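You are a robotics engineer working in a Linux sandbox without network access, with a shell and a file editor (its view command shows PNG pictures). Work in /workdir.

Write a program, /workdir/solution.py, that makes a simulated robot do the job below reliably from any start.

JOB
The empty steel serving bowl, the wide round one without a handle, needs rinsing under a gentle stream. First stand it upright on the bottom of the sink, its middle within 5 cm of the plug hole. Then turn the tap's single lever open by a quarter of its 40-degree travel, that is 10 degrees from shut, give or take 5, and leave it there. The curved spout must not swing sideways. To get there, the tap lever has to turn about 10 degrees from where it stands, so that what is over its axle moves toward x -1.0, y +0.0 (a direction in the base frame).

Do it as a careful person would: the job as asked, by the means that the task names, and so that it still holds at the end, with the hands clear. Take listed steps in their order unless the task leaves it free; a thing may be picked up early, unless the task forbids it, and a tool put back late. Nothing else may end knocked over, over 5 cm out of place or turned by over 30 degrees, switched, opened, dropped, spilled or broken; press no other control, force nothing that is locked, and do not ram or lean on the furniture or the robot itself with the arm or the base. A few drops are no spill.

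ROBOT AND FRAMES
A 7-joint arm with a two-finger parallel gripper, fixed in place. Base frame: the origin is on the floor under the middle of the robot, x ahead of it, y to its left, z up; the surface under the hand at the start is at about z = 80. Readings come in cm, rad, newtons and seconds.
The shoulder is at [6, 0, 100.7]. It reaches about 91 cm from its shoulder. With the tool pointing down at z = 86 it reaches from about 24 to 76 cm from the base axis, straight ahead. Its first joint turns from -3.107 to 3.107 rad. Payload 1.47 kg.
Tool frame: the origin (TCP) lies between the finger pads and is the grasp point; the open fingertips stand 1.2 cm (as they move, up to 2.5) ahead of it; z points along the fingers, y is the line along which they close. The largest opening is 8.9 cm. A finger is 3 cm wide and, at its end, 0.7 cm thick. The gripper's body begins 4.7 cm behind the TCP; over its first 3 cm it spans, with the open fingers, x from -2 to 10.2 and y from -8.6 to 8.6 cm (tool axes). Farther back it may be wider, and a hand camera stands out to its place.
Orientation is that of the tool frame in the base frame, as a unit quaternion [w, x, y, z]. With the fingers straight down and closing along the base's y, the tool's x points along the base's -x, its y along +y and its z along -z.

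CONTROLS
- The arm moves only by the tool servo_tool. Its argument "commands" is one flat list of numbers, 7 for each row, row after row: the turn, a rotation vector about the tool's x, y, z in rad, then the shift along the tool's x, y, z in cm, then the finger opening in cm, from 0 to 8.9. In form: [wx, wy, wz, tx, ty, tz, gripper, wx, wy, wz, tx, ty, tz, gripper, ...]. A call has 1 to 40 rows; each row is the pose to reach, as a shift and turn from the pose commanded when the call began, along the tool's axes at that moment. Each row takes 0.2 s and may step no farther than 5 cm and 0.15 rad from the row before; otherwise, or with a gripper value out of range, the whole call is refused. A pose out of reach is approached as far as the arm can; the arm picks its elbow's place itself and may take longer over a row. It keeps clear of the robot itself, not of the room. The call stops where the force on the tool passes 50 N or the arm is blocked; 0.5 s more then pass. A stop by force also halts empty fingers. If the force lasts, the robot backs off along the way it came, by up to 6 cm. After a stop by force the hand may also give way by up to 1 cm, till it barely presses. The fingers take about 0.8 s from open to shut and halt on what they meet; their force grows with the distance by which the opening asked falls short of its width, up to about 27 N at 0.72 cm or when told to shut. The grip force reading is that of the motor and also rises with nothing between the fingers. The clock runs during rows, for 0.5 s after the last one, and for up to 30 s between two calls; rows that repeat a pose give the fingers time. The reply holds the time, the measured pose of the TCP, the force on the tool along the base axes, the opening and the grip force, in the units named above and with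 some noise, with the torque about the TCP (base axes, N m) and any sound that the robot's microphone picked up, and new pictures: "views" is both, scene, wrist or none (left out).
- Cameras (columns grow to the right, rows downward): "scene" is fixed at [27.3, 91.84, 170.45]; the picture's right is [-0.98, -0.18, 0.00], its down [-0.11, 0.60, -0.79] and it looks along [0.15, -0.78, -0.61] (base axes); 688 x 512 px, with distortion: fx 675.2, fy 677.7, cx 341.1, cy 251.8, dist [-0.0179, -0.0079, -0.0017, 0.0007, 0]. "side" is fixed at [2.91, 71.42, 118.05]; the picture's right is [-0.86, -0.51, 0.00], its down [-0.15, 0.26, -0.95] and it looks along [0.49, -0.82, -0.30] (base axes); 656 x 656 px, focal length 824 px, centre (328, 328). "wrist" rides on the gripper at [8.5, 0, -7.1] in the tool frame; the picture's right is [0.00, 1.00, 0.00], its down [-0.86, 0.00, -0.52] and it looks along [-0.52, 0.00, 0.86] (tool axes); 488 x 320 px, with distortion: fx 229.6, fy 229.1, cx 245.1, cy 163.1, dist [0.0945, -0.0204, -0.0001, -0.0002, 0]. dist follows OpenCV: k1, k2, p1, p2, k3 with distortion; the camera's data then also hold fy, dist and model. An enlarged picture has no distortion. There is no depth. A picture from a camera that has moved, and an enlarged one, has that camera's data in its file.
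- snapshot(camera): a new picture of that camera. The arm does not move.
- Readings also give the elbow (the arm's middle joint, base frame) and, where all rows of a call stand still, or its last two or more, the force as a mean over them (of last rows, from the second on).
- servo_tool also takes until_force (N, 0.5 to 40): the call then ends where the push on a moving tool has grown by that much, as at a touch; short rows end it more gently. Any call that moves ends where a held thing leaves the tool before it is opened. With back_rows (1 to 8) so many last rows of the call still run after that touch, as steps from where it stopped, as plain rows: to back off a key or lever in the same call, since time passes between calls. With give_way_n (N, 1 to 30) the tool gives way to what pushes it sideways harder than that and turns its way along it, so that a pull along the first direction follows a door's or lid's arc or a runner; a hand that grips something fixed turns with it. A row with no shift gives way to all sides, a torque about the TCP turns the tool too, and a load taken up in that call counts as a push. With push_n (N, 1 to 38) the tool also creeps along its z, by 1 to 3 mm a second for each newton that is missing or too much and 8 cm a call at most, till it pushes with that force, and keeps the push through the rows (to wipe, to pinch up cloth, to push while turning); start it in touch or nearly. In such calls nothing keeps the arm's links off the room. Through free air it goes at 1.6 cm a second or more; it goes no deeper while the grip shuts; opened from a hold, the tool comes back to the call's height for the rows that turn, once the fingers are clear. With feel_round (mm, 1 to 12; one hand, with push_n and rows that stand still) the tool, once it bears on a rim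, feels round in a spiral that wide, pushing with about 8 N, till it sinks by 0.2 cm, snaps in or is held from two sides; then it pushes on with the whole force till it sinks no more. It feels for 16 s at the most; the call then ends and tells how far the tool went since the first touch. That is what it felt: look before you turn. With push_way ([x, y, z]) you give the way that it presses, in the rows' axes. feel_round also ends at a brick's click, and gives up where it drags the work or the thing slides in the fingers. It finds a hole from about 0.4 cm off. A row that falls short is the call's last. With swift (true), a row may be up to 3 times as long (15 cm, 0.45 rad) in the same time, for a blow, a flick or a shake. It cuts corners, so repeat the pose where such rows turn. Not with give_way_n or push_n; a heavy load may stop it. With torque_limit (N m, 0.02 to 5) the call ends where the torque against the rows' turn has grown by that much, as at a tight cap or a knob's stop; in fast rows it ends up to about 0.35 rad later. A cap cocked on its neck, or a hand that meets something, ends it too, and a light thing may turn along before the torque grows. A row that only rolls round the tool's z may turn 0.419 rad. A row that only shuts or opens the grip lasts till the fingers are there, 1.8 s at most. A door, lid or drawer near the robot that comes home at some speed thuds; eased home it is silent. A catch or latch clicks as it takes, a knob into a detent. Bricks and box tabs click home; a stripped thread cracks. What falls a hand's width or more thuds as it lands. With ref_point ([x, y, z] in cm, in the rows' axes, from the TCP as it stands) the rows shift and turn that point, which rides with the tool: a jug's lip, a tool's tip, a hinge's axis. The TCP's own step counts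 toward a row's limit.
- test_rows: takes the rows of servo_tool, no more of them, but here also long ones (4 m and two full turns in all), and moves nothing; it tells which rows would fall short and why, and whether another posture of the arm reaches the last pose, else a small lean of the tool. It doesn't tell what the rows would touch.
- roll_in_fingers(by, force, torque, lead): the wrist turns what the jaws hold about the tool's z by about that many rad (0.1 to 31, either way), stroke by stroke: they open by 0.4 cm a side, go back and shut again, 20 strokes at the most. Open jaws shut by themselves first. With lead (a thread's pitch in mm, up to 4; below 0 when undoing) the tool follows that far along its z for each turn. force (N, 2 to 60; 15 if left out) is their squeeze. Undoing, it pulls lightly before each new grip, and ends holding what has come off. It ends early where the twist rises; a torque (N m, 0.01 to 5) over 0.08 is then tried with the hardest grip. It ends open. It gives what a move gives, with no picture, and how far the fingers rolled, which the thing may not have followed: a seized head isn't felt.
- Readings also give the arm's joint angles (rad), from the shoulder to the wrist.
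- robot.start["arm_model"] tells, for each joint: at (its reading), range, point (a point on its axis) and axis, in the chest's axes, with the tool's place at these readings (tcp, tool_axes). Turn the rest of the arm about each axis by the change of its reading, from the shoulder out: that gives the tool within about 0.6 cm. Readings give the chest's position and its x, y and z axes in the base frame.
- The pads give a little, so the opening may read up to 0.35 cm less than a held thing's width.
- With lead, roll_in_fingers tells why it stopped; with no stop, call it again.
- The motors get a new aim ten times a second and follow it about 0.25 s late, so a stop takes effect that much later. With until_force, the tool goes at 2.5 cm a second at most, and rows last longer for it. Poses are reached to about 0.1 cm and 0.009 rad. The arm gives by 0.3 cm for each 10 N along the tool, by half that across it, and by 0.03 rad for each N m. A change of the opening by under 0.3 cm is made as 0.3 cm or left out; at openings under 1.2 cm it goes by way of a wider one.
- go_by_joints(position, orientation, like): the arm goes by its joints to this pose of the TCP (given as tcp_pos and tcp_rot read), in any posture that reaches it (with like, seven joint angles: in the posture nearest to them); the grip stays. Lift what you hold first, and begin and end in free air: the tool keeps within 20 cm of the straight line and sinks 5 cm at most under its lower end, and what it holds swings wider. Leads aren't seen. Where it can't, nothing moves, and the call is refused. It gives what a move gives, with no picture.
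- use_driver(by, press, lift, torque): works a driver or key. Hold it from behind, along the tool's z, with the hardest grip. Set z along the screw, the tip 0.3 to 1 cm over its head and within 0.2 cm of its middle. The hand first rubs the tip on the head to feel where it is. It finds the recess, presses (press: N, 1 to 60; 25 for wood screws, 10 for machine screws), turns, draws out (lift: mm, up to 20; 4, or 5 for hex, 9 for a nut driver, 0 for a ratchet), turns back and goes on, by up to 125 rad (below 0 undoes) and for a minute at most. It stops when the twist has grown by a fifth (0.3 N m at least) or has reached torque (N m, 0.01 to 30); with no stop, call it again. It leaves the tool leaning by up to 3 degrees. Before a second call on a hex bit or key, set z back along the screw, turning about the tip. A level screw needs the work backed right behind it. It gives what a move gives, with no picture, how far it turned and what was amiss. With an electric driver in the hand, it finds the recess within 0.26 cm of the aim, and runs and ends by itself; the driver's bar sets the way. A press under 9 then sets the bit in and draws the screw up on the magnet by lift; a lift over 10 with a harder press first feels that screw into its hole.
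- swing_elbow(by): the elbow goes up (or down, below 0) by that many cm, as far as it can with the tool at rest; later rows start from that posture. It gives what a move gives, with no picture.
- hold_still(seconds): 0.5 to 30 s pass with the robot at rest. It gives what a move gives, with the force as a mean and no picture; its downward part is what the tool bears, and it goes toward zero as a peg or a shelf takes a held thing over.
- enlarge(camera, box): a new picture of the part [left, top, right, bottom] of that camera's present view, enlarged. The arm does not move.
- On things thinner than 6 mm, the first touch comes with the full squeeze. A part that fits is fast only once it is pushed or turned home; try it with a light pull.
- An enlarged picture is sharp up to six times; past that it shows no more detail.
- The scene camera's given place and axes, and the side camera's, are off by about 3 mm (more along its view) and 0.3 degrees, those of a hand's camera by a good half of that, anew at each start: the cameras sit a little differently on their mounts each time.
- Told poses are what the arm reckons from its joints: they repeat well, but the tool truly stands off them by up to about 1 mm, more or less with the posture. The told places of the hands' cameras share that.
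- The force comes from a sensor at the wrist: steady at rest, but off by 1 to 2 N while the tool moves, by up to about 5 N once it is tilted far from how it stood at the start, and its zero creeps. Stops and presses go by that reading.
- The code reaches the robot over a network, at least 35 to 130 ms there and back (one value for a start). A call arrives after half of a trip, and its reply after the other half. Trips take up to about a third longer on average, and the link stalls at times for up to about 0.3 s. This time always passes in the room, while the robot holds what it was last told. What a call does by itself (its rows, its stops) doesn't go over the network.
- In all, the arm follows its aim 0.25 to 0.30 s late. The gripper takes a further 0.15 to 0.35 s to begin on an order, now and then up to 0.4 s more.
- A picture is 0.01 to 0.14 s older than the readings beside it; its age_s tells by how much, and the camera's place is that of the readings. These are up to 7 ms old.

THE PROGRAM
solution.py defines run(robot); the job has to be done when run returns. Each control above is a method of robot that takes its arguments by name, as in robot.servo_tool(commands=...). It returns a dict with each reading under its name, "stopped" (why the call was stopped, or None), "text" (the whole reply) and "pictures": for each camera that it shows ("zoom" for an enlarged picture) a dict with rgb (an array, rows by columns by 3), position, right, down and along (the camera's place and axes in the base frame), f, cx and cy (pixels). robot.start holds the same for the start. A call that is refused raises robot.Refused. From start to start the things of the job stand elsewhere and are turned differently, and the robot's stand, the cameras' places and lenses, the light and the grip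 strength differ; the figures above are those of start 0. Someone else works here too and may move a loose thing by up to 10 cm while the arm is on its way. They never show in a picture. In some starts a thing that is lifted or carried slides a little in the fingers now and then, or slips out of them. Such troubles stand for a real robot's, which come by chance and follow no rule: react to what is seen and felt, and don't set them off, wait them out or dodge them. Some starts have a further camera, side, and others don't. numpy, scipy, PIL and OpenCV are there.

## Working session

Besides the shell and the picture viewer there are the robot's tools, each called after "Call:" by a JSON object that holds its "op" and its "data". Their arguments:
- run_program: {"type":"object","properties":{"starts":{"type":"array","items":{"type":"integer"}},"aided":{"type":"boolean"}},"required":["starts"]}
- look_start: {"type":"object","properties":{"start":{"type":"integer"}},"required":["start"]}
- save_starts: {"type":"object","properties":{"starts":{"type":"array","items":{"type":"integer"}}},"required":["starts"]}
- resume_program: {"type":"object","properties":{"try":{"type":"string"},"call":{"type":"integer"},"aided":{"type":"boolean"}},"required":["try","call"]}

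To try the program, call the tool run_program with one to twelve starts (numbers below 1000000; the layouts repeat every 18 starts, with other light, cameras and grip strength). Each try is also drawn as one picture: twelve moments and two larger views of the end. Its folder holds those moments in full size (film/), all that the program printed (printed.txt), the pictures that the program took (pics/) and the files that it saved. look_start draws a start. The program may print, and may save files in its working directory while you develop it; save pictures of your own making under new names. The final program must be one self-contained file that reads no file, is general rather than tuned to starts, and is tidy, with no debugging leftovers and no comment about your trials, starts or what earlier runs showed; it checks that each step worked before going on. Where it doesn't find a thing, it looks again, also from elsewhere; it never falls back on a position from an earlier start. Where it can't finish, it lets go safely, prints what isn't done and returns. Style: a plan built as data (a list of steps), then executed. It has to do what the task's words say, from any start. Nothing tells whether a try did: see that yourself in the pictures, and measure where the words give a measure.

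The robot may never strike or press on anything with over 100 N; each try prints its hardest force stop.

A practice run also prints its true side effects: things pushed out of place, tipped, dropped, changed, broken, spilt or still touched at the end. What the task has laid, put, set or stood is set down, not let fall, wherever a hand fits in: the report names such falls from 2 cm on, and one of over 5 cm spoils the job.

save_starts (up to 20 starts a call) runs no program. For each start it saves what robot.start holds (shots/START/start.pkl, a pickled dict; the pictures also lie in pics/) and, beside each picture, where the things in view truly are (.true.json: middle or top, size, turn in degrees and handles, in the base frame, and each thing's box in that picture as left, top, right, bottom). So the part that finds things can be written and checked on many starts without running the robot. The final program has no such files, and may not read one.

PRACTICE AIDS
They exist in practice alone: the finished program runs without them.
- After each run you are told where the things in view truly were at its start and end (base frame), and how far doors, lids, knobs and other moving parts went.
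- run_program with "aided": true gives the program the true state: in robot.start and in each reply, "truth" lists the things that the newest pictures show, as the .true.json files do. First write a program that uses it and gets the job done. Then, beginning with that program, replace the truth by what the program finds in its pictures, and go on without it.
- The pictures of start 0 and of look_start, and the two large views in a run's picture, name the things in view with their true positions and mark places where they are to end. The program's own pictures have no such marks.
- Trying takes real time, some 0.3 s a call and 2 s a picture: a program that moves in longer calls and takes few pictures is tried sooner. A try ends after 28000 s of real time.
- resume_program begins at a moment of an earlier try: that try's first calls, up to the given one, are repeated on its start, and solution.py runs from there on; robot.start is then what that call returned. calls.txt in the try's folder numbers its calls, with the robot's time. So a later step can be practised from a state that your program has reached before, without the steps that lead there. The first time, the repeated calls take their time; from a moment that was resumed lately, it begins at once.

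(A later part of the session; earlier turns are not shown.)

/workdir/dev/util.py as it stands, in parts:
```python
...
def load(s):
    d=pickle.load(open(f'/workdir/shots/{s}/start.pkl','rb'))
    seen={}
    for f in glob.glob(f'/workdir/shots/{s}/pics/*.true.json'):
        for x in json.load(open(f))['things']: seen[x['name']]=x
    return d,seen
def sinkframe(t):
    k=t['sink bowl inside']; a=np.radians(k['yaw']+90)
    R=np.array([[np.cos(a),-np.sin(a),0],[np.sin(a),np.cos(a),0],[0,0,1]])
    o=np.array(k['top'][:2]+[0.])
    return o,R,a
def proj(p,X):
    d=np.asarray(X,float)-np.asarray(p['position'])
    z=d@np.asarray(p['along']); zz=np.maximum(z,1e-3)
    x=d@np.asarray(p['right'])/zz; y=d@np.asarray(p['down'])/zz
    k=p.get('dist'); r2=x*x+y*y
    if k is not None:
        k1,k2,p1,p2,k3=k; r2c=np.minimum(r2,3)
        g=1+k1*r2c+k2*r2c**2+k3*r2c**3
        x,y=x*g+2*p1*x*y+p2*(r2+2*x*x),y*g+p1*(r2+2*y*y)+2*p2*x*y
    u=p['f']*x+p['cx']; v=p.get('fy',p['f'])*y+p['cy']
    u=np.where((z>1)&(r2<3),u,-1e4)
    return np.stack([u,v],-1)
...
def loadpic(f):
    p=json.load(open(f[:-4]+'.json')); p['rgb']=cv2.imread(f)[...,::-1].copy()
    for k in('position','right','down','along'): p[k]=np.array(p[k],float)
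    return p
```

View /workdir/dev/m.png

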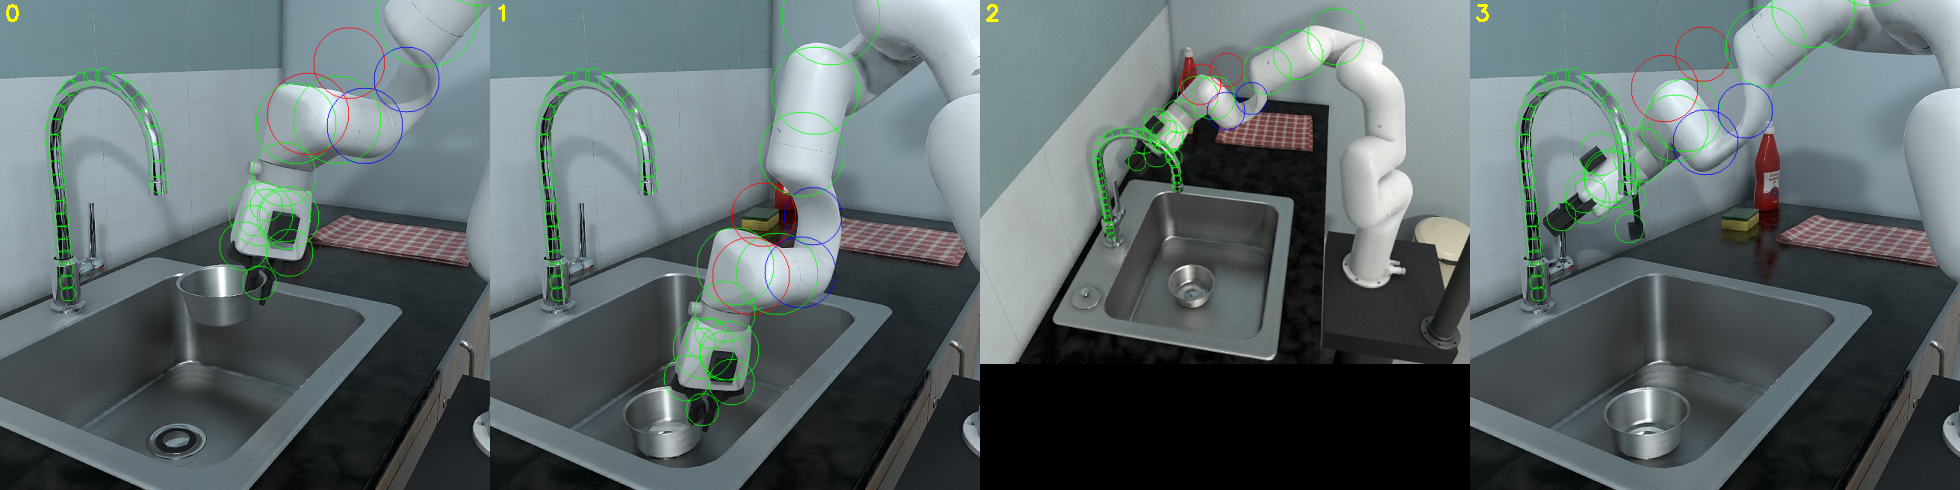

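```bash
mkdir -p /workdir/dev/src && cd /workdir/dev && cat > src/a_head.py <<'E'
"""Stand the steel serving bowl over the sink's plug hole, then open the tap by a quarter.

Lengths are in cm and angles in rad. A pose of the hand is six numbers: the TCP's x, y and z in
the base frame, then heading, pitch and lean (all 0: fingers down, camera looking along +x).
The sink's frame lies in the middle of the basin, level with the counter, x toward the tap.
"""
from dataclasses import dataclass
from itertools import product
from typing import Callable, NamedTuple, Optional

import cv2
import numpy as np
from scipy.spatial.transform import Rotation

UP = np.array([0.0, 0.0, 1.0])
DEG = np.pi / 180

# The sink unit, in the sink's frame.
COUNTER_Z = 80.0
COUNTER_FRONT, WALL_X = -31.6, 30.0
FLANGE_FRONT, FLANGE_BACK, FLANGE_SIDE, FLANGE_TOP = -22.5, 28.1, 27.0, 0.3
BASIN_MOUTH, BASIN_FLOOR, BASIN_DEPTH = (18.2, 22.6), (17.3, 21.8), 17.0
PLUG_HOLE = np.array([3.0, 0.0, -BASIN_DEPTH])
STRAINER_RADII = (1.75, 2.65)
TAP_X, SPOUT_ARC_Z, SPOUT_ARC_RADIUS, SPOUT_OUTLET_Z, SPOUT_RADIUS = 23.5, 25.7, 9.5, 21.0, 1.4
LEVER_FOOT = np.array([TAP_X, -5.95, 5.2])
LEVER_SPLAY, LEVER_LENGTH, LEVER_RADIUS = 3.5 * DEG, 10.5, 0.5
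LEVER_GOAL, LEVER_TOLERANCE = 10 * DEG, 2.5 * DEG

# The bowl.
BOWL_RADIUS, BOWL_LIP, BOWL_HEIGHT, BOWL_SLOPE = 6.4, 0.5, 5.5, 12.5 * DEG


class Failed(Exception):
    """A step did not work; the message says what was seen or felt."""


def turn(axis, angle):
    return Rotation.from_rotvec(np.asarray(axis) * angle).as_matrix()


def unit(vector):
    return vector / np.linalg.norm(vector)


class Frame(NamedTuple):
    """A place and three axes (the matrix's columns), in the base frame."""
    origin: np.ndarray
    axes: np.ndarray = np.eye(3)

    def to_base(self, points):
        return self.origin + np.asarray(points, float) @ self.axes.T

    def from_base(self, points):
        return (np.asarray(points, float) - self.origin) @ self.axes

    def raised(self, height):
        return Frame(self.origin + height * self.axes[:, 2], self.axes)

    @property
    def yaw(self):
        return np.arctan2(self.axes[1, 0], self.axes[0, 0])


E
cat > src/b_vision.py <<'E'
# ---------------------------------------------------------------- seeing

class Outline(NamedTuple):
    """The edges of a flat shape, with points and normals as complex numbers.

    Where `signed`, the normals point to the brighter side; else either side may be brighter.
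    """
    points: np.ndarray
    normals: np.ndarray
    weights: np.ndarray
    signed: bool


class Match(NamedTuple):
    score: float
    frame: Frame


def line(start, end, normal, weight=1.0):
    points = np.linspace(start, end, int(abs(end - start) / 0.05))
    return points, np.full(len(points), normal, complex), np.full(len(points), weight)


def ring(radius, sign=1, weight=1.0):
    spokes = np.exp(2j * np.pi * np.arange(720) / 720)
    return radius * spokes, sign * spokes, np.full(720, weight)


def sides(front, back, side, corner, sign, weight):
    """The straight parts of a rectangle with rounded corners; sign 1 is brighter outside."""
    across, first, last = (side - corner) * 1j, front + corner, back - corner
    return [line(front - across, front + across, -sign, weight),
            line(back - across, back + across, sign, weight),
            line(first + side * 1j, last + side * 1j, sign * 1j, weight),
            line(first - side * 1j, last - side * 1j, -sign * 1j, weight)]


def outline(parts, signed):
    return Outline(*(np.concatenate(column) for column in zip(*parts)), signed)


SINK_OUTLINE = outline(
    sides(FLANGE_FRONT, FLANGE_BACK, FLANGE_SIDE, 2.0, -1, 1.0)
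    + sides(-BASIN_MOUTH[0], BASIN_MOUTH[0], BASIN_MOUTH[1], 6.0, 1, 0.5), signed=True)
STRAINER_OUTLINE = outline([ring(STRAINER_RADII[0], -1), ring(STRAINER_RADII[1])], signed=True)
RIM_OUTLINE = outline([ring(BOWL_RADIUS), ring(BOWL_RADIUS - BOWL_LIP, weight=0.4)], signed=False)
# Chrome shows streaks along the whole width of the rod, and the wall beside it shows none.
LEVER_OUTLINE = outline(
    [line(3.0 + y * 1j, LEVER_LENGTH - 0.3 + y * 1j, 1j, weight)
     for offsets, weight in ((np.linspace(-1, 1, 11) * LEVER_RADIUS, 1.0),
                             (np.linspace(1.3, 2.1, 5) * LEVER_RADIUS, -1.0),
                             (np.linspace(1.3, 2.1, 5) * -LEVER_RADIUS, -1.0))
     for y in offsets], signed=False)


def project(picture, points):
    """The pixels at which points appear, and whether they lie within the picture."""
    rays = points - np.asarray(picture["position"])
    depth = rays @ np.asarray(picture["along"])
    x, y = (rays @ np.asarray(picture[axis]) / np.maximum(depth, 1.0) for axis in ("right", "down"))
    r2 = x * x + y * y
    k1, k2, p1, p2, k3 = picture.get("dist", np.zeros(5))
    gain = 1 + r2 * (k1 + r2 * (k2 + r2 * k3))
    u = picture["cx"] + picture["f"] * (x * gain + 2 * p1 * x * y + p2 * (r2 + 2 * x * x))
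    v = picture["cy"] + picture.get("fy", picture["f"]) * (
        y * gain + 2 * p2 * x * y + p1 * (r2 + 2 * y * y))
    rows, columns = picture["rgb"].shape[:2]
    seen = (depth > 1) & (r2 < 2.5) & (u > 0) & (u < columns - 1) & (v > 0) & (v < rows - 1)
    return np.where(seen, u, 0).astype(np.float32), np.where(seen, v, 0).astype(np.float32), seen


def edge_field(picture, grid, signed):
    """The picture's edges on a grid of points, as complex numbers that saturate at length 1."""
    if "log" not in picture:
        picture["log"] = np.log(picture["rgb"].mean(axis=2, dtype=np.float32) + 20)
    u, v, seen = project(picture, grid)
    level = cv2.GaussianBlur(cv2.remap(picture["log"], u, v, cv2.INTER_LINEAR), (5, 5), 0.8)
    seen = cv2.erode(seen.astype(np.float32), np.ones((7, 7), np.uint8))
    along_x, along_y = np.gradient(level)
    slope = along_x + 1j * along_y
    strength = np.abs(slope) + 1e-6
    return seen * (slope / strength) ** (1 if signed else 2) * strength / (strength + 0.04), seen


def correlate(field, kernel):
    planes = (np.dstack([a.real, a.imag]).astype(np.float32) for a in (field, kernel))
    return cv2.matchTemplate(*planes, cv2.TM_CCORR)


def match(pictures, shape, frames, reach, step, allowed=None):
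    """Slide an outline by up to `reach` in the xy plane of each frame; return the best fit.

    The score is the mean strength of the edges that agree with the part of it that is in view.
    `allowed` tells for an array of places whether the outline's origin may lie there.
    """
    half = int(max(np.abs(shape.points.real).max(), np.abs(shape.points.imag).max()) / step) + 2
    cells = tuple(np.round(part / step).astype(int) + half
                  for part in (shape.points.real, shape.points.imag))
    kernel, mass = np.zeros((2, 2 * half + 1, 2 * half + 1), complex)
    shares = shape.weights / np.maximum(shape.weights, 0).sum()
    np.add.at(kernel, cells, shares * shape.normals ** (1 if shape.signed else 2))
    np.add.at(mass, cells, np.maximum(shares, 0))
    ticks = step * np.arange(-int(reach / step) - half, int(reach / step) + half + 1)
    plane = np.stack(np.meshgrid(ticks, ticks, [0.0], indexing="ij"), axis=-1)[:, :, 0]
    best = Match(-1.0, frames[0])
    for frame in frames:
        grid = frame.to_base(plane)
        fields, seen = zip(*(edge_field(picture, grid, shape.signed) for picture in pictures))
        scores = correlate(sum(fields), kernel) / np.maximum(correlate(sum(seen), mass), 0.7)
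        places = grid[half:-half, half:-half]
        if allowed:
            scores[~allowed(places)] = -1.0
        peak = np.unravel_index(np.argmax(scores), scores.shape)
        if scores[peak] > best.score:
            best = Match(float(scores[peak]), Frame(places[peak], frame.axes))
    return best


def fit_sink(pictures, sink, stages):
    """Sharpen an estimate of the sink's frame; a stage is (span of yaws, reach, step)."""
    found = Match(0.0, sink.raised(FLANGE_TOP))
    for span, reach, step in stages:
        frames = [Frame(found.frame.origin, turn(UP, found.frame.yaw + change))
                  for change in np.linspace(-span, span, 9)]
        found = match(pictures, SINK_OUTLINE, frames, reach, step)
    return Match(found.score, found.frame.raised(-FLANGE_TOP))


def search_sink(pictures):
    """Look for the sink all round the robot, with its tap on the far side."""
    frames = []
    for yaw in np.arange(-180, 180, 4) * DEG:
        axes = turn(UP, yaw)
        frames.append(Frame(axes @ [58.0, 0.0, COUNTER_Z + FLANGE_TOP], axes))
    best = max((match(pictures, SINK_OUTLINE, [frame], 60, 1.0,
                      lambda places: np.abs(frame.from_base(places)[..., 0]) < 22)
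                for frame in frames), key=lambda found: found.score)
    return fit_sink(pictures, best.frame.raised(-FLANGE_TOP), [(4 * DEG, 3.0, 0.4)])


def search_bowl(picture, sink):
    """The likeliest rim of the bowl's size in a picture, on the counter or in the basin."""
    def on_counter(places):
        x, y, _ = np.moveaxis(sink.from_base(places), -1, 0)
        return ((x > COUNTER_FRONT) & (x < WALL_X) & (np.abs(y) > BASIN_MOUTH[1])
                & (np.hypot(places[..., 0], places[..., 1]) < 92))

    def in_basin(places):
        return np.all(np.abs(sink.from_base(places)[..., :2]) < np.subtract(BASIN_FLOOR, 4), -1)

    return [match([picture], RIM_OUTLINE, [sink.raised(BOWL_HEIGHT)], 75, 0.3, on_counter),
            match([picture], RIM_OUTLINE, [sink.raised(BOWL_HEIGHT - BASIN_DEPTH)], 20, 0.3, in_basin)]


def fit_rim(picture, rim, reach):
    """Find the middle of the bowl's rim, height included, in a close picture."""
    found = Match(0.0, Frame(rim))
    for span, slide, step in ((1.6, reach, 0.2), (0.6, 0.6, 0.1)):
        ray = found.frame.origin - np.asarray(picture["position"])
        frames = [Frame(found.frame.origin + ray * lift / ray[2])
                  for lift in np.linspace(-span, span, 9)]
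        found = match([picture], RIM_OUTLINE, frames, slide, step)
    return found


def lever_direction(sink, angle):
    """The way from the axle to the lever's tip, with the tap open by this angle."""
    return turn(-sink.axes[:, 1], angle) @ sink.axes @ turn([1, 0, 0], LEVER_SPLAY) @ UP


def fit_lever(picture, sink, angles):
    """Find the lever in a close picture; return the fit at its foot and its angle."""
    foot = sink.to_base(LEVER_FOOT)
    fits = []
    for angle in angles:
        rod = lever_direction(sink, angle)
        across = unit(np.cross(foot - np.asarray(picture["position"]), rod))
        frame = Frame(foot, np.column_stack([rod, across, np.cross(rod, across)]))
        fits.append((match([picture], LEVER_OUTLINE, [frame], 0.8, 0.05,
                           lambda places: np.abs(frame.from_base(places)[..., 0]) < 0.01), angle))
    return max(fits, key=lambda fit: fit[0].score)


E
cat src/a_head.py src/b_vision.py > vis.py
cat > t1.py <<'E'
import sys,time
from util import load,sinkframe
from vis import *
np.set_printoptions(suppress=True,precision=2,linewidth=170)
for s in map(int,sys.argv[1:]):
    d,t=load(s); o,R,a=sinkframe(t); S=Frame(o+[0,0,80],R); P=d['pictures']
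    t0=time.time(); m=search_sink([P['scene'],P['wrist']]); t1=time.time()
    w=fit_sink([P['wrist']],m.frame,[(1.6*DEG,1.5,.25),(.6*DEG,.6,.12)]); t2=time.time()
    h=match([P['wrist']],STRAINER_OUTLINE,[Frame(m.frame.to_base(PLUG_HOLE))],5,.15)
    b=np.array(t['steel serving bowl']['centre'])+[0,0,2.8]
    print(s,'sink %.2f'%m.score,S.from_base(m.frame.origin)[:2],'%.1f'%((m.frame.yaw-a)/DEG),'| %.2f'%w.score,S.from_base(w.frame.origin)[:2],'%.1f'%((w.frame.yaw-a)/DEG),'| hole %.2f'%h.score,S.from_base(h.frame.origin)[:2],end=' |')
    for c in('scene','wrist'):
        r=search_bowl(P[c],m.frame); print(' %.2f e%.1f b%.2f'%(r[0].score,np.linalg.norm(r[0].frame.origin-b),r[1].score),end='')
    print(' | t %.1f %.1f %.1f'%(t1-t0,t2-t1,time.time()-t2))
E
python3 t1.py $(seq 0 17)
```

```text
0 sink 0.74 [-0.3 -0.1] 0.0 | 0.42 [-0.55 -0.34] 0.4 | hole 0.66 [ 2.7 -0.1] | 0.66 e0.4 b0.21 0.83 e0.5 b0.24 | t 0.9 0.4 0.2
1 sink 0.68 [ 0.7 -0.1] 0.0 | 0.30 [ 0.07 -0.09] 0.0 | hole 0.52 [3.1  0.35] | 0.71 e1.2 b0.20 0.31 e45.3 b0.30 | t 0.9 0.4 0.2
2 sink 0.67 [-0.3 -0.5] 0.0 | 0.39 [-0.17 -0.25] 0.1 | hole 0.64 [ 3.  -0.2] | 0.72 e0.7 b0.19 0.34 e48.3 b0.27 | t 0.9 0.4 0.2
3 sink 0.69 [-0.12 -0.21] 0.0 | 0.59 [-0.   -0.33] 0.0 | hole 0.64 [ 3.09 -0.21] | 0.75 e0.7 b0.18 0.78 e0.1 b0.22 | t 0.9 0.4 0.2
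4 sink 0.73 [ 0.1 -0.5] 0.0 | 0.45 [ 0.1  -0.37] -0.5 | hole 0.65 [2.95 0.1 ] | 0.65 e0.5 b0.23 0.64 e0.3 b0.24 | t 0.9 0.4 0.2
5 sink 0.70 [-0.3 -0.1] 0.0 | 0.38 [-0.17  0.16] -0.4 | hole 0.57 [2.7 0.5] | 0.70 e0.5 b0.27 0.40 e41.9 b0.21 | t 0.9 0.4 0.2
6 sink 0.64 [ 0.1 -0.5] 0.0 | 0.67 [-0.28 -0.37] -0.1 | hole 0.61 [ 2.8 -0.5] | 0.76 e1.0 b0.21 0.40 e85.5 b0.25 | t 0.8 0.4 0.2
7 sink 0.73 [-0.41 -0.28] 0.0 | 0.52 [ 0.08 -0.15] -0.2 | hole 0.62 [ 3.12 -0.38] | 0.81 e0.7 b0.25 0.41 e87.4 b0.20 | t 0.8 0.4 0.2
8 sink 0.74 [0.21 0.08] 0.0 | 0.55 [-0.29 -0.29] -0.4 | hole 0.65 [ 2.79 -0.13] | 0.77 e0.2 b0.38 0.41 e79.4 b0.19 | t 0.9 0.4 0.2
9 sink 0.70 [-0.3 -0.1] 0.0 | 0.65 [-0.56 -0.35] 0.2 | hole 0.64 [ 2.55 -0.25] | 0.69 e0.2 b0.23 0.75 e0.8 b0.23 | t 0.9 0.4 0.2
10 sink 0.70 [-0.3 -0.1] -1.0 | 0.61 [-0.43 -0.35] -0.0 | hole 0.66 [ 2.7  -0.15] | 0.77 e0.4 b0.18 0.51 e0.6 b0.25 | t 0.9 0.4 0.2
11 sink 0.75 [ 0.3  -0.23] 0.0 | 0.71 [ 0.3  -0.36] 0.4 | hole 0.64 [ 3.4  -0.33] | 0.62 e0.5 b0.20 0.39 e86.6 b0.20 | t 0.9 0.4 0.2
12 sink 0.65 [-0.3  1.3] 0.0 | 0.39 [-0.17 -0.07] 0.0 | hole 0.56 [ 3.   -0.05] | 0.70 e2.0 b0.22 0.79 e0.3 b0.22 | t 0.9 0.4 0.2
13 sink 0.70 [-0.3  0.3] 0.0 | 0.64 [-0.17 -0.2 ] -0.4 | hole 0.63 [ 3.  -0.3] | 0.84 e0.4 b0.24 0.40 e83.1 b0.25 | t 0.9 0.4 0.2
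14 sink 0.77 [-0.3 -0.1] 0.0 | 0.70 [-0.3  -0.22] 0.0 | hole 0.61 [ 2.85 -0.25] | 0.72 e0.1 b0.19 0.47 e0.1 b0.22 | t 0.9 0.4 0.2
15 sink 0.71 [0.1 0.5] 0.0 | 0.60 [-0.65 -0.01] 0.4 | hole 0.60 [2.65 0.05] | 0.66 e0.9 b0.24 0.29 e11.9 b0.21 | t 0.9 0.4 0.2
16 sink 0.74 [-0.3 -0.5] 0.0 | 0.58 [-0.43 -0.38] -0.0 | hole 0.69 [ 2.55 -0.35] | 0.83 e0.3 b0.35 0.76 e0.4 b0.21 | t 0.9 0.4 0.2
17 sink 0.72 [-0.7 -0.1] 0.0 | 0.57 [-0.08 -0.22] -0.2 | hole 0.61 [ 3.05 -0.25] | 0.75 e0.8 b0.24 0.52 e0.8 b0.19 | t 0.9 0.4 0.2
```

```bash
cd /workdir/dev && python3 - <<'E'
s=open('src/b_vision.py').read()
s=s.replace('''    u = picture["cx"] + picture["f"] * (x * gain + 2 * p1 * x * y + p2 * (r2 + 2 * x * x))
    v = picture["cy"] + picture.get("fy", picture["f"]) * (
        y * gain + 2 * p2 * x * y + p1 * (r2 + 2 * y * y))
''','''    x, y = (x * gain + 2 * p1 * x * y + p2 * (r2 + 2 * x * x),
            y * gain + 2 * p2 * x * y + p1 * (r2 + 2 * y * y))
    u = picture["cx"] - 0.5 + picture["f"] * x
    v = picture["cy"] - 0.5 + picture.get("fy", picture["f"]) * y
''')
open('src/b_vision.py','w').write(s)
E
cat src/a_head.py src/b_vision.py > vis.py
cat > t2.py <<'E'
import sys,time
from util import load,sinkframe,loadpic
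from vis import *
np.set_printoptions(suppress=True,precision=2,linewidth=170)
S=Frame(np.array([49.3,8.1,80.]))
R='../runs/003_start0/pics/'
for n,b in (('001_wrist',[42.9,-32.9,85.5]),('002_wrist',[42.9,-32.9,85.5]),('004_wrist',[42.9,-32.9,85.5]),('009_wrist',[42.7,-33.1,88.3]),('012_wrist',[47.1,2.9,88.3]),('014_wrist',[52.1,7.9,70.8]),('018_wrist',[52.1,7.9,68.5]),('019_wrist',[52.1,7.9,68.5]),('020_wrist',[52.1,7.9,68.5])):
    p=loadpic(R+n+'.png'); t0=time.time(); m=fit_rim(p,np.array(b)+[.7,-.5,0],3)
    print(n,'%.2f'%m.score,m.frame.origin-b,'t %.2f'%(time.time()-t0),[round(r.score,2) for r in search_bowl(p,S)])
for n in('019_scene','022_scene','036_scene'):
    r=search_bowl(loadpic(R+n+'.png'),S); print(n,[(round(x.score,2),x.frame.origin) for x in r])
for n,a in (('../../002_start0/pics/008_wrist',0),('../../002_start0/pics/009_wrist',0),('022_wrist',0),('023_wrist',0),('031_wrist',10.1),('032_wrist',10.1),('033_wrist',10.1),('036_wrist',10.1)):
    p=loadpic(R+n+'.png'); t0=time.time(); m,ang=fit_lever(p,S,np.arange(-4,42,.5)*DEG)
    print(n,a,'%.2f'%m.score,'%.1f'%(ang/DEG),S.from_base(m.frame.origin)-LEVER_FOOT,'t %.2f'%(time.time()-t0))
e=[]
for s in range(18):
    d,t=load(s); o,Q,a=sinkframe(t); S=Frame(o+[0,0,80],Q); P=d['pictures']
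    h=match([P['wrist']],STRAINER_OUTLINE,[Frame(S.to_base(PLUG_HOLE))],1.5,.08)
    row=list(S.from_base(h.frame.origin)[:2]-[3,0])
    for pics in([P['wrist']],[P['wrist'],P['scene']]):
        w=match(pics,SINK_OUTLINE,[Frame(S.origin+[0,0,z],turn(UP,a+y*DEG)) for z in np.arange(-.9,1.6,.3) for y in(-.4,0,.4)],1.2,.15)
        row+=list(S.from_base(w.frame.origin))
    e.append(row)
print(np.mean(e,0),np.std(e,0),np.abs(e).max(0),sep='\n')
E
python3 t2.py
```

```text
001_wrist 0.75 [ 0.02 -0.06 -0.45] t 0.08 [0.81, 0.24]
002_wrist 0.61 [ 0.12 -0.18 -0.4 ] t 0.07 [0.64, 0.28]
004_wrist 0.47 [-0.01  0.14 -0.85] t 0.07 [0.34, 0.22]
009_wrist 0.47 [ 0.27  0.04 -0.5 ] t 0.07 [0.33, 0.14]
012_wrist 0.43 [ 0.35  0.2  -0.75] t 0.07 [0.01, 0.29]
014_wrist 0.48 [-0.22  0.4  -0.75] t 0.07 [0.0, 0.32]
018_wrist 0.58 [ 0.02  0.09 -0.55] t 0.07 [0.0, 0.52]
019_wrist 0.66 [ 0.03 -0.06 -0.4 ] t 0.06 [0.0, 0.67]
020_wrist 0.58 [ 0.05  0.13 -0.6 ] t 0.07 [0.24, 0.65]
019_scene [(0.39, array([ 56.8, -18.6,  85.5])), (0.54, array([52. ,  7.8, 68.5]))]
022_scene [(0.36, array([70.6, 32.4, 85.5])), (0.55, array([52. ,  7.8, 68.5]))]
036_scene [(0.36, array([70.6, 44.4, 85.5])), (0.56, array([52. ,  7.8, 68.5]))]
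../../002_start0/pics/008_wrist 0 0.54 2.0 [0. 0. 0.] t 2.92
../../002_start0/pics/009_wrist 0 0.51 -0.5 [-0.06  0.08  0.01] t 2.59
022_wrist 0 0.54 -1.0 [-0.11  0.11  0.01] t 2.56
023_wrist 0 0.53 -1.0 [-0.11  0.1   0.01] t 2.62
031_wrist 10.1 0.56 9.0 [-0.11  0.11 -0.01] t 2.85
032_wrist 10.1 0.53 8.5 [-0.14  0.14 -0.01] t 2.48
033_wrist 10.1 0.53 10.0 [-0.08  0.06 -0.01] t 2.58
036_wrist 10.1 0.53 11.0 [0. 0. 0.] t 2.85
[ 0.    0.04 -0.27 -0.15  0.53 -0.05 -0.02  0.35]
[0.21 0.28 0.24 0.19 0.24 0.3  0.28 0.3 ]
[0.48 0.8  0.75 0.45 0.9  0.75 0.75 0.9 ]
```

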